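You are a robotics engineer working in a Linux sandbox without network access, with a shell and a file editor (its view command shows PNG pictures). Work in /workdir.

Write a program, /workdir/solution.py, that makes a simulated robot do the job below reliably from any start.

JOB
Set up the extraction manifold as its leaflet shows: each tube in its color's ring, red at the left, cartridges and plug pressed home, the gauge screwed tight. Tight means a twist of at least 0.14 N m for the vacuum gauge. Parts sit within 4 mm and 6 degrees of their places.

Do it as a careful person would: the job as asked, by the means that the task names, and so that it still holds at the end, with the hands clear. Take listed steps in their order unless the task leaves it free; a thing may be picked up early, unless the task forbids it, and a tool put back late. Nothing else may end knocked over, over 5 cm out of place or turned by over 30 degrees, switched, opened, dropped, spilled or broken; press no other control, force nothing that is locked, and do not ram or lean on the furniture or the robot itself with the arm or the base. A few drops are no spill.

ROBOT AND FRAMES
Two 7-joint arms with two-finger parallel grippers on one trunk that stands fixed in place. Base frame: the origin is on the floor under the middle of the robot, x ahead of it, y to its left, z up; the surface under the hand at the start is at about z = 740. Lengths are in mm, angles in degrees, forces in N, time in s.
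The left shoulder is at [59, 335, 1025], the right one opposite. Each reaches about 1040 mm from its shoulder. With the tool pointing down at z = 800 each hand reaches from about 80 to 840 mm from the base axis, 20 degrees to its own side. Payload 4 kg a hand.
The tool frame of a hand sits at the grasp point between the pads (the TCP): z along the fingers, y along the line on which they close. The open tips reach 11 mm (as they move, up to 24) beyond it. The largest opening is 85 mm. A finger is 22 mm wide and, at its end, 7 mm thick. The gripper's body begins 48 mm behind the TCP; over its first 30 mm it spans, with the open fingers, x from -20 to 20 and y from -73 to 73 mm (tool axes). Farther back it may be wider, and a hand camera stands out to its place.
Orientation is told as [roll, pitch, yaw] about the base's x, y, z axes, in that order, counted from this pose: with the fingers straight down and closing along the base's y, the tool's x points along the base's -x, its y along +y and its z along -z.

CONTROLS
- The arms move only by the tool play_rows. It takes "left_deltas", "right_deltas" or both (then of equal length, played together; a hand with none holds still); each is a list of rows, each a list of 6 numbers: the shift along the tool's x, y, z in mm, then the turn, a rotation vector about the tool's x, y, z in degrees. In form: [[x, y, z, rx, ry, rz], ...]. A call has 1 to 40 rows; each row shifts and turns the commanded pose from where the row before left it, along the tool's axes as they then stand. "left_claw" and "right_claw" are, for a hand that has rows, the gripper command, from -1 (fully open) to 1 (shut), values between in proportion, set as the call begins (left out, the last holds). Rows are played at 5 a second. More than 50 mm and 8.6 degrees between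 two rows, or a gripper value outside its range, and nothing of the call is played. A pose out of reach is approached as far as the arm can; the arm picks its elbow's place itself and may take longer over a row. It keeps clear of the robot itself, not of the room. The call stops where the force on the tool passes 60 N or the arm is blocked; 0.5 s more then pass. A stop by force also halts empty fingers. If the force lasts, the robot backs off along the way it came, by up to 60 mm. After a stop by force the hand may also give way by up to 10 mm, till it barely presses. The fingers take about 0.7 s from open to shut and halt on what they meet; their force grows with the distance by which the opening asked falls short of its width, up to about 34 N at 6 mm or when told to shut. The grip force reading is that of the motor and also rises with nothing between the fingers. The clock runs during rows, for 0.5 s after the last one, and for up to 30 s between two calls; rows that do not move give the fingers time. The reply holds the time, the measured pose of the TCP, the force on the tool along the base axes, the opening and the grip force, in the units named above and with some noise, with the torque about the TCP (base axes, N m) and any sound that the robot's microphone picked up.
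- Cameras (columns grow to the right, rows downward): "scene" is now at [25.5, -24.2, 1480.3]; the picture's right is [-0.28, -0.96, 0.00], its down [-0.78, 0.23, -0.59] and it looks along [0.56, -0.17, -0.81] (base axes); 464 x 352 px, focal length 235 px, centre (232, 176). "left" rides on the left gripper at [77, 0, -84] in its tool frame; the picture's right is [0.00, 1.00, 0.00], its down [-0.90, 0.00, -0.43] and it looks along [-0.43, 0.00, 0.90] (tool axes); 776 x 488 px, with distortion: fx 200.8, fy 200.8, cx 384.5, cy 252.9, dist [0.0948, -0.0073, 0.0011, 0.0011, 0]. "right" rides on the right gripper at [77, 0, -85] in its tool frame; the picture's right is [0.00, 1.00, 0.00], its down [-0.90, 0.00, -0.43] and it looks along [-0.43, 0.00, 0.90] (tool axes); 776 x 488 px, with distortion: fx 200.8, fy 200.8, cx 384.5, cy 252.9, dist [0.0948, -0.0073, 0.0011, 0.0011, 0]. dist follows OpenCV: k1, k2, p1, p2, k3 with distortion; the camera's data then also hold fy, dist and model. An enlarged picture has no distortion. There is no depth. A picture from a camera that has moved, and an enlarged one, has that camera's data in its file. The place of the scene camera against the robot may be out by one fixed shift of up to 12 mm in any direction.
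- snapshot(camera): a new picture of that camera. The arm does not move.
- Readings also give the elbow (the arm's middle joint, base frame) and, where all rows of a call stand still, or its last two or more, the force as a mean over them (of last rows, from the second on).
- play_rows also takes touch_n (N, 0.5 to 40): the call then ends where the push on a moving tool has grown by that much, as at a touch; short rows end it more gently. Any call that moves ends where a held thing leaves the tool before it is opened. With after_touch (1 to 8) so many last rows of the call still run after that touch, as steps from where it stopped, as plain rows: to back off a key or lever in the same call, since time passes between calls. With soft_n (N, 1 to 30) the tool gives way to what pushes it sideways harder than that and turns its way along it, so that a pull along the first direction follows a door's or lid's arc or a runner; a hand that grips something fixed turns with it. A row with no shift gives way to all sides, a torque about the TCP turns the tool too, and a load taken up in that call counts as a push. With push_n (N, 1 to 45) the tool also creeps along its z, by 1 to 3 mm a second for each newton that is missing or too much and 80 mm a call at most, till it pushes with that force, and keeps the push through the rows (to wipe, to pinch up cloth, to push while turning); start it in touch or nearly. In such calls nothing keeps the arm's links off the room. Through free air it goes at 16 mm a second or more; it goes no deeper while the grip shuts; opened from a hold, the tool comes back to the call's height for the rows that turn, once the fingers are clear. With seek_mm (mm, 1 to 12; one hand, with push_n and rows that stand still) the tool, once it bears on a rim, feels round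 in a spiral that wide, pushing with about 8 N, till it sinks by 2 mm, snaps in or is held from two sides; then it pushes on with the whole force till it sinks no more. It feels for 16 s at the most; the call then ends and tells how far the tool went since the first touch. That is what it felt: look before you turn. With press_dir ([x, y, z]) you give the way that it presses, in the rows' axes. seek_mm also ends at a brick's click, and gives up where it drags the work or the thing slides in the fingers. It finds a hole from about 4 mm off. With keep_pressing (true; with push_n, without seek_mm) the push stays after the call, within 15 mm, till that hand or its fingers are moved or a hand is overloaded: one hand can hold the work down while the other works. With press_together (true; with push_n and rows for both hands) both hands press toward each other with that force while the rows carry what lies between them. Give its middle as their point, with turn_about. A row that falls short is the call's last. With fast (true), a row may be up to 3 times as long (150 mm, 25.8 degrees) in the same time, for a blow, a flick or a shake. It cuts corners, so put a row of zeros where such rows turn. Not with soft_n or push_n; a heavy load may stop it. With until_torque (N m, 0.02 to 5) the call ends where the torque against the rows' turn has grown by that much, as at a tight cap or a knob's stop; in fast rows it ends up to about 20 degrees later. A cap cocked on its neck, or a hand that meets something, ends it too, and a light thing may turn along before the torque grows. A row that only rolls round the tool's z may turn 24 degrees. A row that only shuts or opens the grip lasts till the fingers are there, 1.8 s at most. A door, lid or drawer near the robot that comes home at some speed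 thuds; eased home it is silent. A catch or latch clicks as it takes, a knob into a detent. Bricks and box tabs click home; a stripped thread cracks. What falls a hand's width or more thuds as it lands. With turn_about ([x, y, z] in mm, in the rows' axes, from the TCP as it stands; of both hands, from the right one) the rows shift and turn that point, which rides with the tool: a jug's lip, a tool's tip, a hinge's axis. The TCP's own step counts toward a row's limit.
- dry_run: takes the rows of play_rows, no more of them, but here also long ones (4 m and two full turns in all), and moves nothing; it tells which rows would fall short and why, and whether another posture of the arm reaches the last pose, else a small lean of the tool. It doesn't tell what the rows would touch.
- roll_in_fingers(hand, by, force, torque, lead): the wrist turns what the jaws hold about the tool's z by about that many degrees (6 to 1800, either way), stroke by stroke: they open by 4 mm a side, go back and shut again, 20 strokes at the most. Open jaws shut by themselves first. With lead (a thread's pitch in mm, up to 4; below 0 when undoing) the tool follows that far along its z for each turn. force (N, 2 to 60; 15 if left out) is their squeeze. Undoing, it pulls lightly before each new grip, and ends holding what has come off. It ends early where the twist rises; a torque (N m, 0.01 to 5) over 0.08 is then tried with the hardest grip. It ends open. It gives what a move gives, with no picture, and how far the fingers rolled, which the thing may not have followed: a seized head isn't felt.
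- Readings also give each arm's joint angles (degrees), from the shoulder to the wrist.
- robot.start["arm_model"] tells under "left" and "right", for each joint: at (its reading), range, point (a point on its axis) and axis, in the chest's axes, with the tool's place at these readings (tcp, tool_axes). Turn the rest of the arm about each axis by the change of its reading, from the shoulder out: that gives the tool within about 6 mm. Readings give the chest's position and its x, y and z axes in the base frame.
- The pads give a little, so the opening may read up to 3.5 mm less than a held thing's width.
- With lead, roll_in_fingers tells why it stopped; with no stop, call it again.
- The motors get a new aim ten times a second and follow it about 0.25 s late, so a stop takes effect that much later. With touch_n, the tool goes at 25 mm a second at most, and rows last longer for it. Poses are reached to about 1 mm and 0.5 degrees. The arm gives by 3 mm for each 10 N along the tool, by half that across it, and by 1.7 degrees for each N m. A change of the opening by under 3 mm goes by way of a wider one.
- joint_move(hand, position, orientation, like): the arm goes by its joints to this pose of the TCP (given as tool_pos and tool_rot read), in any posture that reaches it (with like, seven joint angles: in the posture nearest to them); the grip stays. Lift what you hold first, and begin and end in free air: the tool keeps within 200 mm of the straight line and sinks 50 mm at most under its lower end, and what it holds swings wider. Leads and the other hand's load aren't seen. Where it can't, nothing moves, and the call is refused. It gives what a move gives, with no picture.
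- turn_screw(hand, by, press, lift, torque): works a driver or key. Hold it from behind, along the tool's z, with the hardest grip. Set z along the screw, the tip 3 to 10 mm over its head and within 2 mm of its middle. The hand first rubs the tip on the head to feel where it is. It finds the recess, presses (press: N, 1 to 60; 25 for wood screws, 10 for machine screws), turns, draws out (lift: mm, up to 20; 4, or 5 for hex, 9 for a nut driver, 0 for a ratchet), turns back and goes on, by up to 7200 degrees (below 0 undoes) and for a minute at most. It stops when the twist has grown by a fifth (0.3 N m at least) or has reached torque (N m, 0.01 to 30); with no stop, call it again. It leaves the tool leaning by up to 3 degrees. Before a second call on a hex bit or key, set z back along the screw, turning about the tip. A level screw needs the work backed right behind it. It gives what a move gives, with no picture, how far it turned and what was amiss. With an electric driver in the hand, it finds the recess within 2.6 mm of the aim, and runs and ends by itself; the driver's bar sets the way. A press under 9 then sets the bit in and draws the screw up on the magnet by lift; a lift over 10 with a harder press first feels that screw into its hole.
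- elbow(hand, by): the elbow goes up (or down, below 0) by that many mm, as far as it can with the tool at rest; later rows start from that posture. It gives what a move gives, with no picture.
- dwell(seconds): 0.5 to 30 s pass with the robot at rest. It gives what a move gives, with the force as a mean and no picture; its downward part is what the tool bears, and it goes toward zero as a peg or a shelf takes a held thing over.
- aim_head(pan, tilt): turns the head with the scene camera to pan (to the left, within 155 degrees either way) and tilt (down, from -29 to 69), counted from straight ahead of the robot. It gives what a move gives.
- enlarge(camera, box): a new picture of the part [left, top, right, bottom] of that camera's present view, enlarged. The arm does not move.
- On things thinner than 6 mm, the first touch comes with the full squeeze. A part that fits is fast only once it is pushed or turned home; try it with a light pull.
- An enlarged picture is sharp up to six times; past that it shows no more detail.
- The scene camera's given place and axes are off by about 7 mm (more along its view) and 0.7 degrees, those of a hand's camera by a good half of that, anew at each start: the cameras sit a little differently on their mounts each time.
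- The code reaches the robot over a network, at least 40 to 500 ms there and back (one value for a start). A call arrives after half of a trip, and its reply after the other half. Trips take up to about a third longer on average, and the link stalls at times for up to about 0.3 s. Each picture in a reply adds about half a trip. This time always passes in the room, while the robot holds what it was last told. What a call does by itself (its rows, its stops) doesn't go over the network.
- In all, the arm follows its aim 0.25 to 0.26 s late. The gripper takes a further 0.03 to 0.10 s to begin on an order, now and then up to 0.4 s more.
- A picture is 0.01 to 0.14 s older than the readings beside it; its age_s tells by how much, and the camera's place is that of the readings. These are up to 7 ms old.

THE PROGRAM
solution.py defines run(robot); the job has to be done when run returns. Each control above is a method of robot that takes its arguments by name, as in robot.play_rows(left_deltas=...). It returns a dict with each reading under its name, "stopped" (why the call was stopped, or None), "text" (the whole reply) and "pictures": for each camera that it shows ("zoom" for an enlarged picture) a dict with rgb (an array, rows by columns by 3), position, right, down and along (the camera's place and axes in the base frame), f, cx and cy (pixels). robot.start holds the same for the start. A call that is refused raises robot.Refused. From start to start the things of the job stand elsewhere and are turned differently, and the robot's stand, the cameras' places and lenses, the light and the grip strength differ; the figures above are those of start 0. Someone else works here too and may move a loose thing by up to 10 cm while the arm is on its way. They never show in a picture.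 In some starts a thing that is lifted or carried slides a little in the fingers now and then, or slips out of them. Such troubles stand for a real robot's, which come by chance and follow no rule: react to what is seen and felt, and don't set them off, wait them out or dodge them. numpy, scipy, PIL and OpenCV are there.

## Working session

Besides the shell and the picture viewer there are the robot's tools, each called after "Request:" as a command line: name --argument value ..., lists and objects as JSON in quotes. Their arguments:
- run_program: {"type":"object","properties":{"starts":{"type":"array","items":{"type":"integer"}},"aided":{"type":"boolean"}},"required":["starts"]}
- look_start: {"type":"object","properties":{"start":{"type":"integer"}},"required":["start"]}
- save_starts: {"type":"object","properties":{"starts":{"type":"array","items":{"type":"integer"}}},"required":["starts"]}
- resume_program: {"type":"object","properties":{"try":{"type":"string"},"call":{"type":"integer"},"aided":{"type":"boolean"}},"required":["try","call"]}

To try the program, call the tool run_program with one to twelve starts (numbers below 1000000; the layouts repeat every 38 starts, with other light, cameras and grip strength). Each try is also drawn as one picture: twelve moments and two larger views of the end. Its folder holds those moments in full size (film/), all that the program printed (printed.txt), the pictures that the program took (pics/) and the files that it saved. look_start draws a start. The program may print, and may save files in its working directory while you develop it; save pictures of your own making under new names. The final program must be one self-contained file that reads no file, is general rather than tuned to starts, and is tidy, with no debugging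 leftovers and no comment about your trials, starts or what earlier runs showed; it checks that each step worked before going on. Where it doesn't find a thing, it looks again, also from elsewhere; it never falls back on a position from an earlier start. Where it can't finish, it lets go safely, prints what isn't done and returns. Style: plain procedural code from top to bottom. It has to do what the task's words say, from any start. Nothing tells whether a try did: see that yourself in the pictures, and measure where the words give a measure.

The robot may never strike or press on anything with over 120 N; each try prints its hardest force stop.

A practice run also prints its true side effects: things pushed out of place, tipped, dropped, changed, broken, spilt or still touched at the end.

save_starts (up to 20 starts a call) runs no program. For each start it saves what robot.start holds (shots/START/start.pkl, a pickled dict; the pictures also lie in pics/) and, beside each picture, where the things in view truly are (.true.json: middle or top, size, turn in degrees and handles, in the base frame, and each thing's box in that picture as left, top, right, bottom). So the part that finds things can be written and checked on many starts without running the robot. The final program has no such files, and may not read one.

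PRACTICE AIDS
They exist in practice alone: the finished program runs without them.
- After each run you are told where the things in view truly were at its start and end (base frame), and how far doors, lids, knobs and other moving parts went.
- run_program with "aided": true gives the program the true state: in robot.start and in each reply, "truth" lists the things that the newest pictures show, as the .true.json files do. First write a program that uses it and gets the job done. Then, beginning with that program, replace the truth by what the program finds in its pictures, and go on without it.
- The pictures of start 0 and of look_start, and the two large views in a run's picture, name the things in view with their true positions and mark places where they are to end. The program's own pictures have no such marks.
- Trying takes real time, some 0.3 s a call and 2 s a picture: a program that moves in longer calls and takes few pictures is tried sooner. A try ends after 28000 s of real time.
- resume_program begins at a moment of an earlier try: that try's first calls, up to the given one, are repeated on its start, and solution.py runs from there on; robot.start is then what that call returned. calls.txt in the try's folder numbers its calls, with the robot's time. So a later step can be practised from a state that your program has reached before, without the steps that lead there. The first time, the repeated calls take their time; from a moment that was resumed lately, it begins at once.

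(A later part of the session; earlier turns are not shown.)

Request:
run_program --starts '[191,205,206,207,208,209,210,211,212,213,214,215]'

```text
start 191: the program ran to its end; ended at 1080 s after 421 calls; force stops 0; side effects: none; picture: runs/040_start191/film.png
truly, at the start (base frame, mm): glass manifold tank middle [574.0, -142.0, 788.0], turned -58.0 degrees; tube rack middle [560.0, -423.0, 780.0], turned -34.0 degrees; manifold lid middle [736.0, -60.0, 767.0], turned 91.0 degrees; red collection tube middle [648.0, 155.0, 782.0], turned -90.0 degrees; yellow collection tube middle [560.0, 154.0, 782.0], turned -90.0 degrees; green collection tube middle [692.0, 155.0, 782.0], turned -90.0 degrees; blue collection tube middle [604.0, 155.0, 782.0], turned -90.0 degrees; extraction cartridge middle [375.0, 27.0, 749.0], turned -117.0 degrees; extraction cartridge middle [594.0, 27.0, 749.0], turned 89.0 degrees; extraction cartridge middle [650.0, 109.0, 782.0], turned -90.0 degrees; extraction cartridge middle [694.0, 109.0, 782.0], turned -90.0 degrees; vacuum gauge middle [730.0, 232.0, 758.0], turned -122.0 degrees; vent plug middle [742.0, 107.0, 765.0], turned -90.0 degrees; parts holder middle [652.0, 131.0, 756.0], turned -90.0 degrees
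truly, at the end (base frame, mm): glass manifold tank middle [574.0, -142.0, 788.0], turned -58.0 degrees; tube rack middle [560.0, -120.0, 794.0], turned -58.0 degrees; manifold lid middle [560.0, -120.0, 844.0], turned 123.0 degrees; red collection tube middle [529.0, -72.0, 795.0], turned -42.0 degrees; yellow collection tube middle [550.0, -104.0, 795.0], turned -103.0 degrees; green collection tube middle [570.0, -137.0, 795.0], turned -38.0 degrees; blue collection tube middle [590.0, -169.0, 795.0], turned -170.0 degrees; extraction cartridge middle [571.0, -136.0, 899.0], turned 138.0 degrees; extraction cartridge middle [530.0, -72.0, 899.0], turned -14.0 degrees; extraction cartridge middle [550.0, -104.0, 899.0], turned -73.0 degrees; extraction cartridge middle [591.0, -168.0, 899.0], turned -77.0 degrees; vacuum gauge middle [609.0, -246.0, 800.0], turned -19.0 degrees; vent plug middle [653.0, -219.0, 796.0], turned -72.0 degrees; cover nut middle [625.0, -622.0, 847.0], turned -90.0 degrees; pump head cover middle [625.0, -680.0, 838.0], turned -90.0 degrees; rotor spider middle [619.0, -680.0, 833.0], turned -90.0 degrees
The manifold is set up; the gauge is tight at 0.21 N m.

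start 205: the program ran to its end; ended at 1042 s after 448 calls; force stops 0; side effects: none; picture: runs/040_start205/film.png
truly, at the start (base frame, mm): glass manifold tank middle [571.0, -68.0, 788.0], turned -87.0 degrees; tube rack middle [611.0, -336.0, 780.0], turned -11.0 degrees; manifold lid middle [722.0, -12.0, 767.0], turned 87.0 degrees; red collection tube middle [655.0, 198.0, 782.0], turned -90.0 degrees; yellow collection tube middle [567.0, 198.0, 782.0], turned -90.0 degrees; green collection tube middle [699.0, 198.0, 782.0], turned -90.0 degrees; blue collection tube middle [611.0, 198.0, 782.0], turned -90.0 degrees; extraction cartridge middle [406.0, 103.0, 749.0], turned -27.0 degrees; extraction cartridge middle [613.0, 152.0, 782.0], turned -90.0 degrees; extraction cartridge middle [657.0, 152.0, 782.0], turned -90.0 degrees; extraction cartridge middle [707.0, 101.0, 768.0], turned -24.0 degrees; vacuum gauge middle [751.0, 244.0, 758.0], turned -76.0 degrees; vent plug middle [754.0, 122.0, 754.0], turned -78.0 degrees; parts holder middle [659.0, 174.0, 756.0], turned -90.0 degrees
truly, at the end (base frame, mm): glass manifold tank middle [572.0, -68.0, 788.0], turned -87.0 degrees; tube rack middle [572.0, -41.0, 794.0], turned -88.0 degrees; manifold lid middle [570.0, -41.0, 844.0], turned 93.0 degrees; red collection tube middle [570.0, 17.0, 795.0], turned -87.0 degrees; yellow collection tube middle [571.0, -22.0, 795.0], turned -148.0 degrees; green collection tube middle [573.0, -60.0, 795.0], turned -103.0 degrees; blue collection tube middle [575.0, -97.0, 795.0], turned -72.0 degrees; extraction cartridge middle [569.0, -22.0, 899.0], turned 3.0 degrees; extraction cartridge middle [572.0, -98.0, 899.0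], turned -131.0 degrees; extraction cartridge middle [567.0, 16.0, 899.0], turned -78.0 degrees; extraction cartridge middle [570.0, -60.0, 900.0], turned -12.0 degrees; vacuum gauge middle [550.0, -176.0, 800.0], turned -51.0 degrees; vent plug middle [602.0, -174.0, 796.0], turned -60.0 degrees; pump head cover middle [625.0, -630.0, 838.0], turned -90.0 degrees; cover nut middle [625.0, -688.0, 847.0], turned -90.0 degrees; rotor spider middle [619.0, -630.0, 833.0], turned -90.0 degrees
The manifold is set up; the gauge is tight at 0.20 N m.

start 206: the program ran to its end; ended at 1052 s after 465 calls; force stops 0; side effects: none; picture: runs/040_start206/film.png
truly, at the start (base frame, mm): glass manifold tank middle [349.0, 5.0, 788.0], turned 60.0 degrees; tube rack middle [475.0, -240.0, 780.0], turned 57.0 degrees; manifold lid middle [671.0, -224.0, 767.0], turned -115.0 degrees; red collection tube middle [605.0, 48.0, 782.0], turned -90.0 degrees; yellow collection tube middle [517.0, 48.0, 782.0], turned -90.0 degrees; green collection tube middle [649.0, 48.0, 782.0], turned -90.0 degrees; blue collection tube middle [561.0, 48.0, 782.0], turned -90.0 degrees; extraction cartridge middle [510.0, -87.0, 749.0], turned -91.0 degrees; extraction cartridge middle [554.0, -76.0, 749.0], turned 71.0 degrees; extraction cartridge middle [607.0, -66.0, 749.0], turned 74.0 degrees; extraction cartridge middle [652.0, -48.0, 749.0], turned 88.0 degrees; vacuum gauge middle [736.0, 91.0, 758.0], turned 147.0 degrees; parts holder middle [609.0, 24.0, 756.0], turned -90.0 degrees; manifold leaflet middle [864.0, -200.0, 873.0], turned -90.0 degrees; blue t-shirt middle [468.0, 558.0, 784.0], its own corners (two of the hem, then the upper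 outer ends) [[562.0, 566.0, 744.0], [457.0, 538.0, 742.0], [548.0, 686.0, 752.0], [537.0, 498.0, 741.0]], the middle of its top edge [357.0, 590.0, 744.0], 12% lying open
truly, at the end (base frame, mm): glass manifold tank middle [349.0, 6.0, 788.0], turned 60.0 degrees; tube rack middle [334.0, -19.0, 794.0], turned 59.0 degrees; manifold lid middle [336.0, -17.0, 844.0], turned -120.0 degrees; red collection tube middle [305.0, -69.0, 795.0], turned 164.0 degrees; yellow collection tube middle [325.0, -36.0, 795.0], turned -75.0 degrees; green collection tube middle [344.0, -2.0, 795.0], turned 14.0 degrees; blue collection tube middle [363.0, 29.0, 795.0], turned -13.0 degrees; extraction cartridge middle [308.0, -67.0, 899.0], turned -121.0 degrees; extraction cartridge middle [365.0, 32.0, 899.0], turned -29.0 degrees; extraction cartridge middle [327.0, -34.0, 899.0], turned 60.0 degrees; extraction cartridge middle [346.0, -1.0, 899.0], turned 63.0 degrees; vacuum gauge middle [425.0, 85.0, 800.0], turned -39.0 degrees; vent plug middle [380.0, 111.0, 796.0], turned -86.0 degrees; cover nut middle [575.0, -722.0, 847.0], turned -90.0 degrees; blue t-shirt middle [468.0, 558.0, 784.0], its own corners (two of the hem, then the upper outer ends) [[562.0, 566.0, 744.0], [457.0, 538.0, 742.0], [548.0, 686.0, 752.0], [537.0, 498.0, 741.0]], the middle of its top edge [357.0, 590.0, 744.0], 12% lying open; pump head cover middle [575.0, -780.0, 838.0], turned -90.0 degrees
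Trying again: the lid is not where it was.
Trying again: the plug is not where it was.
The manifold is set up; the gauge is tight at 0.20 N m.

start 207: the program did not end by itself; ended at 119 s after 37 calls; force stops 0; side effects: none; picture: runs/040_start207/film.png
truly, at the start (base frame, mm): glass manifold tank middle [468.0, -109.0, 788.0], turned -14.0 degrees; tube rack middle [466.0, -305.0, 780.0], turned 2.0 degrees; manifold lid middle [670.0, -114.0, 767.0], turned 92.0 degrees; red collection tube middle [605.0, 98.0, 782.0], turned -90.0 degrees; yellow collection tube middle [517.0, 98.0, 782.0], turned -90.0 degrees; green collection tube middle [649.0, 98.0, 782.0], turned -90.0 degrees; blue collection tube middle [561.0, 98.0, 782.0], turned -90.0 degrees; extraction cartridge middle [399.0, 16.0, 749.0], turned 111.0 degrees; extraction cartridge middle [563.0, 52.0, 782.0], turned -90.0 degrees; extraction cartridge middle [568.0, 0.0, 749.0], turned 152.0 degrees; extraction cartridge middle [656.0, 25.0, 752.0], turned -67.0 degrees; vacuum gauge middle [747.0, 101.0, 760.0], turned 89.0 degrees; vent plug middle [733.0, -1.0, 754.0], turned -67.0 degrees; parts holder middle [609.0, 74.0, 756.0], turned -90.0 degrees; manifold leaflet middle [874.0, -120.0, 873.0], turned -90.0 degrees
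truly, at the end (base frame, mm): glass manifold tank middle [468.0, -109.0, 788.0], turned -14.0 degrees; tube rack middle [466.0, -305.0, 780.0], turned 2.0 degrees; manifold lid middle [670.0, -114.0, 767.0], turned 92.0 degrees; red collection tube middle [605.0, 98.0, 782.0], turned -90.0 degrees; yellow collection tube middle [517.0, 98.0, 782.0], turned -90.0 degrees; green collection tube middle [649.0, 98.0, 782.0], turned -90.0 degrees; blue collection tube middle [561.0, 98.0, 782.0], turned -90.0 degrees; extraction cartridge middle [399.0, 16.0, 749.0], turned 111.0 degrees; extraction cartridge middle [563.0, 52.0, 782.0], turned -90.0 degrees; extraction cartridge middle [568.0, 0.0, 749.0], turned 152.0 degrees; extraction cartridge middle [656.0, 25.0, 752.0], turned -67.0 degrees; vacuum gauge middle [747.0, 101.0, 760.0], turned 89.0 degrees; vent plug middle [733.0, -1.0, 754.0], turned -67.0 degrees; cover nut middle [575.0, -672.0, 847.0], turned -90.0 degrees; pump head cover middle [575.0, -730.0, 838.0], turned -90.0 degrees; rotor spider middle [569.0, -730.0, 833.0], turned -90.0 degrees

start 208: the program ran to its end; ended at 1087 s after 450 calls; force stops 0; side effects: none; picture: runs/040_start208/film.png
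truly, at the start (base frame, mm): glass manifold tank middle [480.0, -166.0, 788.0], turned 90.0 degrees; tube rack middle [659.0, -388.0, 780.0], turned 70.0 degrees; manifold lid middle [637.0, -119.0, 767.0], turned -99.0 degrees; red collection tube middle [595.0, 163.0, 782.0], turned -95.0 degrees; yellow collection tube middle [508.0, 171.0, 782.0], turned -95.0 degrees; green collection tube middle [639.0, 159.0, 782.0], turned -95.0 degrees; blue collection tube middle [552.0, 167.0, 782.0], turned -95.0 degrees; extraction cartridge middle [433.0, 39.0, 749.0], turned -142.0 degrees; extraction cartridge middle [549.0, 120.0, 782.0], turned -95.0 degrees; extraction cartridge middle [643.0, 37.0, 749.0], turned 161.0 degrees; extraction cartridge middle [743.0, -31.0, 749.0], turned 43.0 degrees; vacuum gauge middle [689.0, 154.0, 770.0], turned -95.0 degrees; vent plug middle [761.0, 53.0, 754.0], turned 174.0 degrees; parts holder middle [597.0, 139.0, 756.0], turned -95.0 degrees; cover nut middle [625.0, -622.0, 847.0], turned -90.0 degrees
truly, at the end (base frame, mm): glass manifold tank middle [480.0, -165.0, 788.0], turned 91.0 degrees; tube rack middle [480.0, -190.0, 794.0], turned 91.0 degrees; manifold lid middle [481.0, -191.0, 844.0], turned -89.0 degrees; red collection tube middle [481.0, -247.0, 795.0], turned 160.0 degrees; yellow collection tube middle [480.0, -209.0, 795.0], turned -140.0 degrees; green collection tube middle [480.0, -171.0, 795.0], turned -33.0 degrees; blue collection tube middle [480.0, -133.0, 795.0], turned -95.0 degrees; extraction cartridge middle [481.0, -210.0, 899.0], turned -167.0 degrees; extraction cartridge middle [480.0, -134.0, 899.0], turned -81.0 degrees; extraction cartridge middle [481.0, -248.0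, 899.0], turned -178.0 degrees; extraction cartridge middle [480.0, -172.0, 899.0], turned 166.0 degrees; vacuum gauge middle [505.0, -58.0, 800.0], turned 112.0 degrees; vent plug middle [453.0, -58.0, 796.0], turned 116.0 degrees; cover nut middle [625.0, -622.0, 847.0], turned -90.0 degrees; pump head cover middle [625.0, -680.0, 838.0], turned -90.0 degrees; rotor spider middle [619.0, -680.0, 833.0], turned -90.0 degrees
The manifold is set up; the gauge is tight at 0.20 N m.

start 209: the program ran to its end; ended at 998 s after 419 calls; force stops 0; side effects: none; picture: runs/040_start209/film.png
truly, at the start (base frame, mm): glass manifold tank middle [453.0, -250.0, 788.0], turned -145.0 degrees; tube rack middle [494.0, -514.0, 780.0], turned 98.0 degrees; manifold lid middle [647.0, -273.0, 767.0], turned -84.0 degrees; red collection tube middle [605.0, -2.0, 782.0], turned -90.0 degrees; yellow collection tube middle [517.0, -2.0, 782.0], turned -90.0 degrees; green collection tube middle [649.0, -2.0, 782.0], turned -90.0 degrees; blue collection tube middle [561.0, -2.0, 782.0], turned -90.0 degrees; extraction cartridge middle [422.0, -12.0, 749.0], turned 97.0 degrees; extraction cartridge middle [563.0, -48.0, 782.0], turned -90.0 degrees; extraction cartridge middle [607.0, -48.0, 782.0], turned -90.0 degrees; extraction cartridge middle [661.0, -82.0, 752.0], turned -56.0 degrees; vacuum gauge middle [735.0, 30.0, 758.0], turned -53.0 degrees; vent plug middle [740.0, -33.0, 754.0], turned -157.0 degrees; parts holder middle [609.0, -26.0, 756.0], turned -90.0 degrees
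truly, at the end (base frame, mm): glass manifold tank middle [453.0, -250.0, 788.0], turned -145.0 degrees; tube rack middle [473.0, -234.0, 794.0], turned -145.0 degrees; manifold lid middle [476.0, -235.0, 844.0], turned -145.0 degrees; red collection tube middle [520.0, -202.0, 795.0], turned -10.0 degrees; yellow collection tube middle [490.0, -223.0, 795.0], turned -100.0 degrees; green collection tube middle [458.0, -245.0, 795.0], turned -85.0 degrees; blue collection tube middle [427.0, -266.0, 795.0], turned -145.0 degrees; extraction cartridge middle [429.0, -267.0, 899.0], turned 171.0 degrees; extraction cartridge middle [460.0, -246.0, 899.0], turned -109.0 degrees; extraction cartridge middle [523.0, -203.0, 899.0], turned -89.0 degrees; extraction cartridge middle [492.0, -224.0, 899.0], turned 32.0 degrees; vacuum gauge middle [350.0, -289.0, 800.0], turned -52.0 degrees; vent plug middle [379.0, -332.0, 796.0], turned -32.0 degrees; blue t-shirt middle [468.0, 508.0, 784.0], its own corners (two of the hem, then the upper outer ends) [[562.0, 516.0, 744.0], [457.0, 488.0, 742.0], [548.0, 636.0, 752.0], [537.0, 448.0, 741.0]], the middle of its top edge [357.0, 540.0, 744.0], 12% lying open; cover nut middle [575.0, -772.0, 847.0], turned -90.0 degrees; pump head cover middle [575.0, -830.0, 838.0], turned -90.0 degrees
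The manifold is set up; the gauge is tight at 0.20 N m.

start 210: the program ran to its end; ended at 907 s after 415 calls; force stops 0; side effects: none; picture: runs/040_start210/film.png
truly, at the start (base frame, mm): glass manifold tank middle [475.0, -212.0, 788.0], turned 91.0 degrees; tube rack middle [513.0, -459.0, 780.0], turned -180.0 degrees; manifold lid middle [629.0, -227.0, 767.0], turned -114.0 degrees; red collection tube middle [578.0, 62.0, 782.0], turned -88.0 degrees; yellow collection tube middle [490.0, 58.0, 782.0], turned -88.0 degrees; green collection tube middle [622.0, 64.0, 782.0], turned -88.0 degrees; blue collection tube middle [534.0, 60.0, 782.0], turned -88.0 degrees; extraction cartridge middle [494.0, 12.0, 782.0], turned -88.0 degrees; extraction cartridge middle [538.0, 14.0, 782.0], turned -88.0 degrees; extraction cartridge middle [582.0, 16.0, 782.0], turned -88.0 degrees; extraction cartridge middle [655.0, -45.0, 749.0], turned -102.0 degrees; vacuum gauge middle [774.0, 78.0, 758.0], turned -100.0 degrees; vent plug middle [737.0, -86.0, 754.0], turned 74.0 degrees; parts holder middle [583.0, 38.0, 756.0], turned -88.0 degrees; blue t-shirt middle [468.0, 558.0, 784.0], its own corners (two of the hem, then the upper outer ends) [[562.0, 566.0, 744.0], [457.0, 538.0, 742.0], [548.0, 686.0, 752.0], [537.0, 498.0, 741.0]], the middle of its top edge [357.0, 590.0, 744.0], 12% lying open
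truly, at the end (base frame, mm): glass manifold tank middle [475.0, -212.0, 788.0], turned 91.0 degrees; tube rack middle [477.0, -238.0, 794.0], turned 91.0 degrees; manifold lid middle [475.0, -239.0, 844.0], turned -89.0 degrees; red collection tube middle [479.0, -295.0, 795.0], turned -147.0 degrees; yellow collection tube middle [477.0, -257.0, 795.0], turned -87.0 degrees; green collection tube middle [476.0, -220.0, 795.0], turned -58.0 degrees; blue collection tube middle [475.0, -181.0, 795.0], turned -102.0 degrees; extraction cartridge middle [476.0, -296.0, 899.0], turned -123.0 degrees; extraction cartridge middle [475.0, -258.0, 899.0], turned -79.0 degrees; extraction cartridge middle [474.0, -182.0, 899.0], turned -80.0 degrees; extraction cartridge middle [474.0, -220.0, 899.0], turned -180.0 degrees; vacuum gauge middle [499.0, -104.0, 800.0], turned 105.0 degrees; vent plug middle [447.0, -105.0, 796.0], turned 45.0 degrees; cover nut middle [575.0, -722.0, 847.0], turned -90.0 degrees; blue t-shirt middle [468.0, 558.0, 784.0], its own corners (two of the hem, then the upper outer ends) [[562.0, 566.0, 744.0], [457.0, 538.0, 742.0], [548.0, 686.0, 752.0], [537.0, 498.0, 741.0]], the middle of its top edge [357.0, 590.0, 744.0], 12% lying open; pump head cover middle [575.0, -780.0, 838.0], turned -90.0 degrees
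The manifold is set up; the gauge is tight at 0.20 N m.

start 211: the program ran to its end; ended at 922 s after 424 calls; force stops 0; side effects: none; picture: runs/040_start211/film.png
truly, at the start (base frame, mm): glass manifold tank middle [494.0, -211.0, 788.0], turned -85.0 degrees; tube rack middle [670.0, -433.0, 780.0], turned 86.0 degrees; manifold lid middle [674.0, -168.0, 767.0], turned -131.0 degrees; red collection tube middle [655.0, 98.0, 782.0], turned -90.0 degrees; yellow collection tube middle [567.0, 98.0, 782.0], turned -90.0 degrees; green collection tube middle [699.0, 98.0, 782.0], turned -90.0 degrees; blue collection tube middle [611.0, 98.0, 782.0], turned -90.0 degrees; extraction cartridge middle [439.0, 17.0, 749.0], turned 98.0 degrees; extraction cartridge middle [613.0, 52.0, 782.0], turned -90.0 degrees; extraction cartridge middle [657.0, 52.0, 782.0], turned -90.0 degrees; extraction cartridge middle [663.0, -32.0, 749.0], turned 94.0 degrees; vacuum gauge middle [760.0, 157.0, 758.0], turned -119.0 degrees; vent plug middle [760.0, 82.0, 759.0], turned 69.0 degrees; parts holder middle [659.0, 74.0, 756.0], turned -90.0 degrees
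truly, at the end (base frame, mm): glass manifold tank middle [493.0, -212.0, 788.0], turned -85.0 degrees; tube rack middle [491.0, -186.0, 794.0], turned -86.0 degrees; manifold lid middle [491.0, -186.0, 844.0], turned -85.0 degrees; red collection tube middle [487.0, -129.0, 795.0], turned -86.0 degrees; yellow collection tube middle [489.0, -166.0, 795.0], turned -131.0 degrees; green collection tube middle [492.0, -205.0, 795.0], turned -131.0 degrees; blue collection tube middle [495.0, -242.0, 795.0], turned -86.0 degrees; extraction cartridge middle [496.0, -243.0, 899.0], turned -178.0 degrees; extraction cartridge middle [493.0, -205.0, 899.0], turned -87.0 degrees; extraction cartridge middle [487.0, -129.0, 899.0], turned -63.0 degrees; extraction cartridge middle [490.0, -167.0, 899.0], turned 21.0 degrees; vacuum gauge middle [476.0, -320.0, 800.0], turned -81.0 degrees; vent plug middle [528.0, -316.0, 796.0], turned 89.0 degrees; cover nut middle [625.0, -672.0, 847.0], turned -90.0 degrees; blue t-shirt middle [518.0, 608.0, 784.0], its own corners (two of the hem, then the upper outer ends) [[612.0, 616.0, 744.0], [507.0, 588.0, 742.0], [598.0, 736.0, 752.0], [587.0, 548.0, 741.0]], the middle of its top edge [407.0, 640.0, 744.0], 12% lying open; pump head cover middle [625.0, -730.0, 838.0], turned -90.0 degrees
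The manifold is set up; the gauge is tight at 0.22 N m.

start 212: the program ran to its end; ended at 1044 s after 455 calls; force stops 0; side effects: none; picture: runs/040_start212/film.png
truly, at the start (base frame, mm): glass manifold tank middle [471.0, -206.0, 788.0], turned 10.0 degrees; tube rack middle [614.0, -528.0, 780.0], turned -43.0 degrees; manifold lid middle [712.0, -293.0, 767.0], turned 107.0 degrees; red collection tube middle [625.0, 23.0, 782.0], turned -84.0 degrees; yellow collection tube middle [538.0, 14.0, 782.0], turned -84.0 degrees; green collection tube middle [669.0, 27.0, 782.0], turned -84.0 degrees; blue collection tube middle [582.0, 18.0, 782.0], turned -84.0 degrees; extraction cartridge middle [488.0, -103.0, 749.0], turned -95.0 degrees; extraction cartridge middle [588.0, -28.0, 782.0], turned -84.0 degrees; extraction cartridge middle [678.0, -124.0, 749.0], turned 21.0 degrees; extraction cartridge middle [691.0, -32.0, 753.0], turned -35.0 degrees; vacuum gauge middle [719.0, 33.0, 770.0], turned -84.0 degrees; vent plug middle [741.0, -164.0, 754.0], turned 174.0 degrees; parts holder middle [632.0, -1.0, 756.0], turned -84.0 degrees
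truly, at the end (base frame, mm): glass manifold tank middle [472.0, -206.0, 788.0], turned 10.0 degrees; tube rack middle [443.0, -211.0, 794.0], turned 10.0 degrees; manifold lid middle [444.0, -212.0, 844.0], turned -170.0 degrees; red collection tube middle [386.0, -220.0, 795.0], turned 135.0 degrees; yellow collection tube middle [425.0, -215.0, 795.0], turned -120.0 degrees; green collection tube middle [462.0, -208.0, 795.0], turned -119.0 degrees; blue collection tube middle [499.0, -201.0, 795.0], turned -164.0 degrees; extraction cartridge middle [463.0, -209.0, 899.0], turned -20.0 degrees; extraction cartridge middle [501.0, -202.0, 899.0], turned -91.0 degrees; extraction cartridge middle [388.0, -221.0, 899.0], turned -164.0 degrees; extraction cartridge middle [426.0, -215.0, 899.0], turned -140.0 degrees; vacuum gauge middle [582.0, -214.0, 800.0], turned 90.0 degrees; vent plug middle [573.0, -163.0, 796.0], turned -131.0 degrees; blue t-shirt middle [518.0, 508.0, 784.0], its own corners (two of the hem, then the upper outer ends) [[612.0, 516.0, 744.0], [507.0, 488.0, 742.0], [598.0, 636.0, 752.0], [587.0, 448.0, 741.0]], the middle of its top edge [407.0, 540.0, 744.0], 12% lying open; cover nut middle [625.0, -772.0, 847.0], turned -90.0 degrees; pump head cover middle [625.0, -830.0, 838.0], turned -90.0 degrees
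Trying again: the cartridge 2 is not where it was.
The manifold is set up; the gauge is tight at 0.22 N m.

start 213: the program ran to its end; ended at 1017 s after 458 calls; force stops 0; side effects: none; picture: runs/040_start213/film.png
truly, at the start (base frame, mm): glass manifold tank middle [486.0, -150.0, 788.0], turned -110.0 degrees; tube rack middle [664.0, -425.0, 780.0], turned -174.0 degrees; manifold lid middle [654.0, -166.0, 767.0], turned -86.0 degrees; red collection tube middle [536.0, 105.0, 782.0], turned -96.0 degrees; yellow collection tube middle [448.0, 114.0, 782.0], turned -96.0 degrees; green collection tube middle [580.0, 100.0, 782.0], turned -96.0 degrees; blue collection tube middle [492.0, 109.0, 782.0], turned -96.0 degrees; extraction cartridge middle [396.0, 64.0, 749.0], turned 177.0 degrees; extraction cartridge middle [489.0, 63.0, 782.0], turned -96.0 degrees; extraction cartridge middle [533.0, 59.0, 782.0], turned -96.0 degrees; extraction cartridge middle [634.0, -26.0, 749.0], turned -106.0 degrees; vacuum gauge middle [754.0, 104.0, 758.0], turned -139.0 degrees; vent plug middle [741.0, -63.0, 754.0], turned 107.0 degrees; parts holder middle [537.0, 80.0, 756.0], turned -96.0 degrees
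truly, at the end (base frame, mm): glass manifold tank middle [486.0, -150.0, 788.0], turned -110.0 degrees; tube rack middle [496.0, -125.0, 794.0], turned -110.0 degrees; manifold lid middle [495.0, -124.0, 844.0], turned -110.0 degrees; red collection tube middle [516.0, -71.0, 795.0], turned -127.0 degrees; yellow collection tube middle [502.0, -107.0, 795.0], turned -71.0 degrees; green collection tube middle [489.0, -143.0, 795.0], turned -147.0 degrees; blue collection tube middle [476.0, -178.0, 795.0], turned -135.0 degrees; extraction cartridge middle [489.0, -142.0, 899.0], turned -154.0 degrees; extraction cartridge middle [476.0, -178.0, 899.0], turned -119.0 degrees; extraction cartridge middle [515.0, -70.0, 899.0], turned -119.0 degrees; extraction cartridge middle [502.0, -106.0, 899.0], turned 18.0 degrees; vacuum gauge middle [425.0, -242.0, 800.0], turned -41.0 degrees; cover nut middle [575.0, -672.0, 847.0], turned -90.0 degrees; pump head cover middle [575.0, -730.0, 838.0], turned -90.0 degrees; blue t-shirt middle [468.0, 608.0, 784.0], its own corners (two of the hem, then the upper outer ends) [[562.0, 616.0, 744.0], [457.0, 588.0, 742.0], [548.0, 736.0, 752.0], [537.0, 548.0, 741.0]], the middle of its top edge [357.0, 640.0, 744.0], 12% lying open; rotor spider middle [569.0, -730.0, 833.0], turned -90.0 degrees
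Trying again: the rack is not where it was.
Trying again: the lid has slipped out of the fingers.
The manifold is set up; the gauge is tight at 0.19 N m.

start 214: the program ran to its end; ended at 990 s after 460 calls; force stops 0; side effects: none; picture: runs/040_start214/film.png
truly, at the start (base frame, mm): glass manifold tank middle [415.0, -292.0, 788.0], turned -4.0 degrees; tube rack middle [626.0, -496.0, 780.0], turned 38.0 degrees; manifold lid middle [687.0, -285.0, 767.0], turned 72.0 degrees; red collection tube middle [566.0, 19.0, 782.0], turned -99.0 degrees; yellow collection tube middle [480.0, 33.0, 782.0], turned -99.0 degrees; green collection tube middle [610.0, 12.0, 782.0], turned -99.0 degrees; blue collection tube middle [523.0, 26.0, 782.0], turned -99.0 degrees; extraction cartridge middle [474.0, -13.0, 782.0], turned -99.0 degrees; extraction cartridge middle [518.0, -21.0, 782.0], turned -99.0 degrees; extraction cartridge middle [516.0, -163.0, 749.0], turned -89.0 degrees; extraction cartridge middle [674.0, -37.0, 753.0], turned -119.0 degrees; vacuum gauge middle [746.0, 5.0, 758.0], turned 122.0 degrees; vent plug middle [747.0, -134.0, 754.0], turned -90.0 degrees; blue t-shirt middle [468.0, 508.0, 784.0], its own corners (two of the hem, then the upper outer ends) [[562.0, 516.0, 744.0], [457.0, 488.0, 742.0], [548.0, 636.0, 752.0], [537.0, 448.0, 741.0]], the middle of its top edge [357.0, 540.0, 744.0], 12% lying open; parts holder middle [567.0, -5.0, 756.0], turned -99.0 degrees
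truly, at the end (base frame, mm): glass manifold tank middle [416.0, -292.0, 788.0], turned -4.0 degrees; tube rack middle [389.0, -290.0, 794.0], turned -4.0 degrees; manifold lid middle [389.0, -290.0, 844.0], turned 176.0 degrees; red collection tube middle [331.0, -285.0, 795.0], turned -88.0 degrees; yellow collection tube middle [370.0, -289.0, 795.0], turned -88.0 degrees; green collection tube middle [407.0, -290.0, 795.0], turned -73.0 degrees; blue collection tube middle [446.0, -293.0, 795.0], turned -178.0 degrees; extraction cartridge middle [332.0, -286.0, 899.0], turned -109.0 degrees; extraction cartridge middle [446.0, -294.0, 899.0], turned -103.0 degrees; extraction cartridge middle [370.0, -289.0, 899.0], turned -164.0 degrees; extraction cartridge middle [408.0, -292.0, 899.0], turned 178.0 degrees; vacuum gauge middle [520.0, -326.0, 800.0], turned 155.0 degrees; vent plug middle [524.0, -274.0, 796.0], turned 160.0 degrees; blue t-shirt middle [468.0, 508.0, 784.0], its own corners (two of the hem, then the upper outer ends) [[562.0, 516.0, 744.0], [457.0, 488.0, 742.0], [548.0, 636.0, 752.0], [537.0, 448.0, 741.0]], the middle of its top edge [357.0, 540.0, 744.0], 12% lying open; cover nut middle [575.0, -772.0, 847.0], turned -90.0 degrees; pump head cover middle [575.0, -830.0, 838.0], turned -90.0 degrees
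Trying again: the lid is not where it was.
The manifold is set up; the gauge is tight at 0.21 N m.

start 215: the program ran to its end; ended at 1066 s after 442 calls; force stops 0; side effects: none; picture: runs/040_start215/film.png
truly, at the start (base frame, mm): glass manifold tank middle [436.0, -182.0, 788.0], turned 6.0 degrees; tube rack middle [464.0, -396.0, 780.0], turned -56.0 degrees; manifold lid middle [737.0, -243.0, 767.0], turned -95.0 degrees; red collection tube middle [655.0, -2.0, 782.0], turned -90.0 degrees; yellow collection tube middle [567.0, -2.0, 782.0], turned -90.0 degrees; green collection tube middle [699.0, -2.0, 782.0], turned -90.0 degrees; blue collection tube middle [611.0, -2.0, 782.0], turned -90.0 degrees; extraction cartridge middle [508.0, -72.0, 749.0], turned -80.0 degrees; extraction cartridge middle [613.0, -48.0, 782.0], turned -90.0 degrees; extraction cartridge middle [657.0, -48.0, 782.0], turned -90.0 degrees; extraction cartridge middle [688.0, -116.0, 749.0], turned -87.0 degrees; vacuum gauge middle [721.0, 58.0, 758.0], turned 23.0 degrees; vent plug middle [787.0, -54.0, 754.0], turned 73.0 degrees; parts holder middle [659.0, -26.0, 756.0], turned -90.0 degrees
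truly, at the end (base frame, mm): glass manifold tank middle [436.0, -182.0, 788.0], turned 6.0 degrees; tube rack middle [408.0, -186.0, 794.0], turned 6.0 degrees; manifold lid middle [409.0, -184.0, 844.0], turned 6.0 degrees; red collection tube middle [351.0, -193.0, 795.0], turned 140.0 degrees; yellow collection tube middle [389.0, -188.0, 795.0], turned -39.0 degrees; green collection tube middle [426.0, -185.0, 795.0], turned -129.0 degrees; blue collection tube middle [466.0, -181.0, 795.0], turned -11.0 degrees; extraction cartridge middle [390.0, -186.0, 899.0], turned 171.0 degrees; extraction cartridge middle [352.0, -190.0, 899.0], turned -56.0 degrees; extraction cartridge middle [466.0, -178.0, 899.0], turned -80.0 degrees; extraction cartridge middle [428.0, -182.0, 899.0], turned 6.0 degrees; vacuum gauge middle [545.0, -197.0, 800.0], turned 102.0 degrees; vent plug middle [540.0, -146.0, 796.0], turned -19.0 degrees; blue t-shirt middle [518.0, 508.0, 784.0], its own corners (two of the hem, then the upper outer ends) [[612.0, 516.0, 744.0], [507.0, 488.0, 742.0], [598.0, 636.0, 752.0], [587.0, 448.0, 741.0]], the middle of its top edge [407.0, 540.0, 744.0], 12% lying open; cover nut middle [625.0, -772.0, 847.0], turned -90.0 degrees; pump head cover middle [625.0, -830.0, 838.0], turned -90.0 degrees
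The manifold is set up; the gauge is tight at 0.20 N m.
```

```bash
cd /workdir; cp -r runs/040_start207 data/keep/; ls -la --time-style=full-iso runs/040_start207 runs/040_start207/pics | cut -c24-; cat runs/040_start207/printed.txt; tail -24 runs/040_start207/calls.txt; ls -ld --time-style=full-iso runs/040_* | cut -c24-; pgrep -af mc.py; tail -3 /tmp/a1.txt; free -m
```

```text
ent    4096 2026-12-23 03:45:38.017402783 +0000 .
ent    4096 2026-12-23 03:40:51.453389083 +0000 ..
ent     725 1970-01-01 00:00:00.000000000 +0000 calls.txt
ent    4096 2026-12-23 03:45:38.009402782 +0000 film
ent 1291272 1970-01-01 00:00:00.000000000 +0000 film.png
ent    4096 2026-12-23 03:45:30.297402414 +0000 pics
ent       0 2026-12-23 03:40:21.846910505 +0000 printed.txt
ent   95719 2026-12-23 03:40:21.529350172 +0000 solution.py



t   4096 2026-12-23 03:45:30.297402414 +0000 .
t   4096 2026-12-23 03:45:38.017402783 +0000 ..
t    265 1970-01-01 00:00:00.000000000 +0000 000_left.json
t 453327 1970-01-01 00:00:00.000000000 +0000 000_left.png
t    273 1970-01-01 00:00:00.000000000 +0000 000_right.json
t 433903 1970-01-01 00:00:00.000000000 +0000 000_right.png
t    192 1970-01-01 00:00:00.000000000 +0000 000_scene.json
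t 235443 1970-01-01 00:00:00.000000000 +0000 000_scene.png
t    198 1970-01-01 00:00:00.000000000 +0000 003_zoom.json
t 446280 1970-01-01 00:00:00.000000000 +0000 003_zoom.png
t    198 1970-01-01 00:00:00.000000000 +0000 007_zoom.json
t 456147 1970-01-01 00:00:00.000000000 +0000 007_zoom.png
t    201 1970-01-01 00:00:00.000000000 +0000 009_zoom.json
t 425374 1970-01-01 00:00:00.000000000 +0000 009_zoom.png
t    198 1970-01-01 00:00:00.000000000 +0000 012_zoom.json
t 423469 1970-01-01 00:00:00.000000000 +0000 012_zoom.png
t    197 1970-01-01 00:00:00.000000000 +0000 016_zoom.json
t 446052 1970-01-01 00:00:00.000000000 +0000 016_zoom.png
t    192 1970-01-01 00:00:00.000000000 +0000 019_zoom.json
t 482682 1970-01-01 00:00:00.000000000 +0000 019_zoom.png
t    199 1970-01-01 00:00:00.000000000 +0000 022_zoom.json
t 437924 1970-01-01 00:00:00.000000000 +0000 022_zoom.png
t    198 1970-01-01 00:00:00.000000000 +0000 024_zoom.json
t 428175 1970-01-01 00:00:00.000000000 +0000 024_zoom.png
t    197 1970-01-01 00:00:00.000000000 +0000 029_zoom.json
t 411272 1970-01-01 00:00:00.000000000 +0000 029_zoom.png
t    196 1970-01-01 00:00:00.000000000 +0000 034_zoom.json
t 464509 1970-01-01 00:00:00.000000000 +0000 034_zoom.png
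t    200 1970-01-01 00:00:00.000000000 +0000 036_zoom.json
t 424544 1970-01-01 00:00:00.000000000 +0000 036_zoom.png
t    200 1970-01-01 00:00:00.000000000 +0000 039_zoom.json
t 397903 1970-01-01 00:00:00.000000000 +0000 039_zoom.png
t    198 1970-01-01 00:00:00.000000000 +0000 043_zoom.json
t 439324 1970-01-01 00:00:00.000000000 +0000 043_zoom.png
t    196 1970-01-01 00:00:00.000000000 +0000 046_zoom.json
t 451149 1970-01-01 00:00:00.000000000 +0000 046_zoom.png
t    200 1970-01-01 00:00:00.000000000 +0000 049_zoom.json
t 433497 1970-01-01 00:00:00.000000000 +0000 049_zoom.png
t    198 1970-01-01 00:00:00.000000000 +0000 051_zoom.json
t 391101 1970-01-01 00:00:00.000000000 +0000 051_zoom.png
14 33.2 s enlarge
15 42.0 s joint_move
16 42.2 s enlarge
17 46.0 s joint_move
18 46.2 s enlarge
19 70.5 s joint_move
20 75.7 s joint_move
21 75.9 s enlarge
22 81.4 s joint_move
23 86.5 s joint_move
24 86.8 s enlarge
25 90.0 s joint_move
26 90.3 s enlarge
27 93.8 s joint_move
28 94.0 s enlarge
29 96.4 s joint_move
30 100.8 s joint_move
31 101.1 s enlarge
32 106.7 s joint_move
33 106.9 s enlarge
34 115.3 s joint_move
35 115.6 s enlarge
36 118.8 s joint_move
37 119.0 s enlarge
t 4096 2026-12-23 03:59:16.157441895 +0000 runs/040_start191
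t 4096 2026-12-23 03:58:50.649440675 +0000 runs/040_start205
t 4096 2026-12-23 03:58:50.885440687 +0000 runs/040_start206
t 4096 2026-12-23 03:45:38.017402783 +0000 runs/040_start207
t 4096 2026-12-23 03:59:25.685442350 +0000 runs/040_start208
t 4096 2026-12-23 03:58:02.537438375 +0000 runs/040_start209
t 4096 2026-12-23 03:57:24.969436579 +0000 runs/040_start210
t 4096 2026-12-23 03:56:55.925435191 +0000 runs/040_start211
t 4096 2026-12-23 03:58:28.437439614 +0000 runs/040_start212
t 4096 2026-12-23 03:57:56.273438076 +0000 runs/040_start213
t 4096 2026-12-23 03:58:02.913438393 +0000 runs/040_start214
t 4096 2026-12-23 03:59:17.153441942 +0000 runs/040_start215
  tank 17 ...........w [ 437. -153.  740.] yaw -14
  tank 17 ...........w [ 368. -136.  740.] yaw -14
  tank 17 ...........w [ 375. -132.  740.] yaw -14
               total        used        free      shared  buff/cache   available
Mem:            3984         527        3157          13         543        3457
Swap:              0           0           0
```

View /workdir/runs/040_start207/film.png

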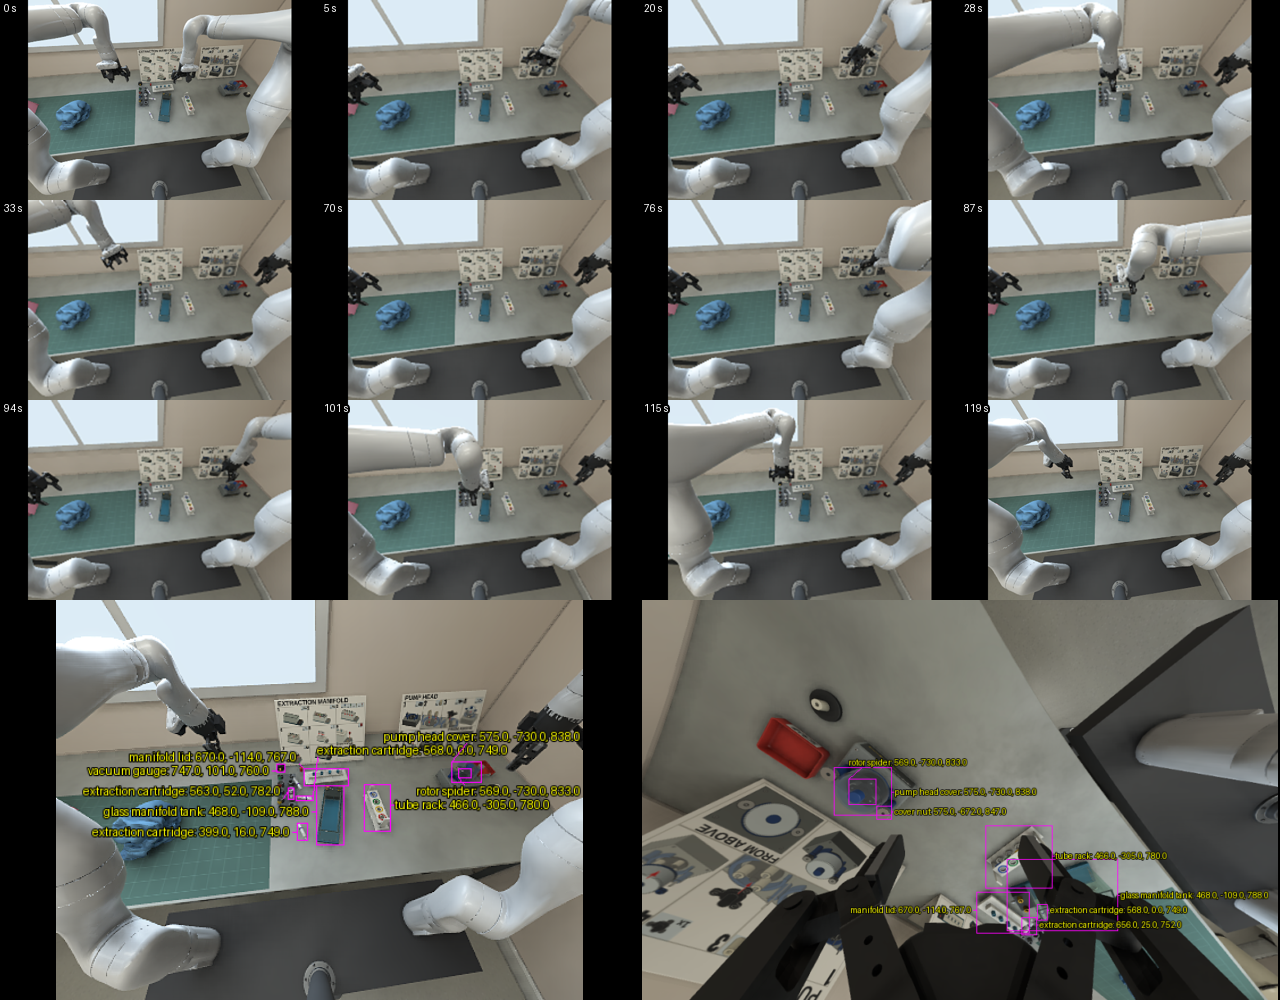

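```bash
cd /workdir; cat /tmp/bash_jobs.1000/99b1597dd5fe/stdout | tail -20; ps aux --sort=-rss | head -8; free -m; wc -l src/*.py; cat dev/mem.py
```

```text
  tank 5 ..........w. [ 456. -162.  740.] yaw 94
  tank 5 ..........w. [ 476. -127.  740.] yaw 94
  tank 5 ..........w. [ 430. -116.  740.] yaw 94
  tank 5 ..........w. [ 462. -109.  740.] yaw 94
  tank 5 ..........w. [ 461. -177.  740.] yaw 94
  tank 11 ..........w. [ 565. -139.  740.] yaw -91
  tank 11 ..........w. [464. -84. 740.] yaw -91
  tank 11 ..........w. [ 576. -132.  740.] yaw -91
  tank 11 ..........w. [ 572. -163.  740.] yaw -91
  tank 11 ..........w. [472. -85. 740.] yaw -91
  tank 15 .....w...... [541.   1. 740.] yaw -87
  tank 15 .....w...... [518. -67. 740.] yaw -87
  tank 15 .....w...... [ 557. -108.  740.] yaw -87
  tank 15 .....w...... [475. -16. 740.] yaw -87
  tank 15 .....w...... [479. -75. 740.] yaw -87
  tank 17 ...........w [ 377. -127.  740.] yaw -14
  tank 17 ...........w [369. -67. 740.] yaw -14
  tank 17 ...........w [ 437. -153.  740.] yaw -14
  tank 17 ...........w [ 368. -136.  740.] yaw -14
  tank 17 ...........w [ 375. -132.  740.] yaw -14
USER       PID %CPU %MEM    VSZ   RSS TTY      STAT START   TIME COMMAND
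root         1  0.4  0.3  67892 14792 ?        S<Ll Dec22   4:10 /process_api --firecracker-init --addr 0.0.0.0:2024 --max-ws-buffer-size 32768 --block-local-connections --log-vsock-port 5002 --control-vsock-port 5001 --listen-vsock-port 2024 --tcp-readiness-only --auth-required
agent    11979  0.0  0.1   7112  4220 ?        R    04:01   0:00 ps aux --sort=-rss
agent      659  0.0  0.0   6184  3672 ?        Ss   Dec22   0:00 bash /dev/fd/3
agent    11973  0.0  0.0   6184  3416 ?        S    04:01   0:00 bash /dev/fd/3
agent    11980  0.0  0.0   7696  3280 ?        S    04:01   0:00 head -8
agent    11974  0.0  0.0   5924  2928 ?        S    04:01   0:00 bash /dev/fd/3
               total        used        free      shared  buff/cache   available
Mem:            3984         361        3249          13         618        3623
Swap:              0           0           0
  101 src/10_head.py
  290 src/20_models.py
  502 src/30_vision.py
   80 src/40_arm.py
  321 src/50_plan.py
  197 src/60_move.py
  455 src/70_job.py
 1946 total
exec(open('/workdir/dev/vlib.py').read())
import resource,tracemalloc
reset(207); VERBOSE[0]=len(sys.argv)>1; rss('start')
fs=sorted(glob.glob('/workdir/data/keep/040_start207/pics/*zoom.png'))
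V=[loadview(f,'right' if k%8<4 else 'left') for k,f in enumerate(fs[:8])]; rss('8 views'); print(V[0]['maps'].shape)
print(calibrate(V)); rss('calibrate'); search_leaflet(V); rss('leaflet')
print(refresh(V)); rss('refresh')
V+=[loadview(f,'right' if k%8<4 else 'left') for k,f in enumerate(fs[8:])]; rss('16 views')
print(refresh(V)); rss('refresh')
for n,p in things.items(): print(n,spot(p).round(),round(tilt_of(p)))
del V
for n in ('rack','lid','cartridge 4','gauge','plug'):
    if n in things: plan_pick(n,free_seats(n),100,good=(0,0,0)); rss('plan '+n)
```

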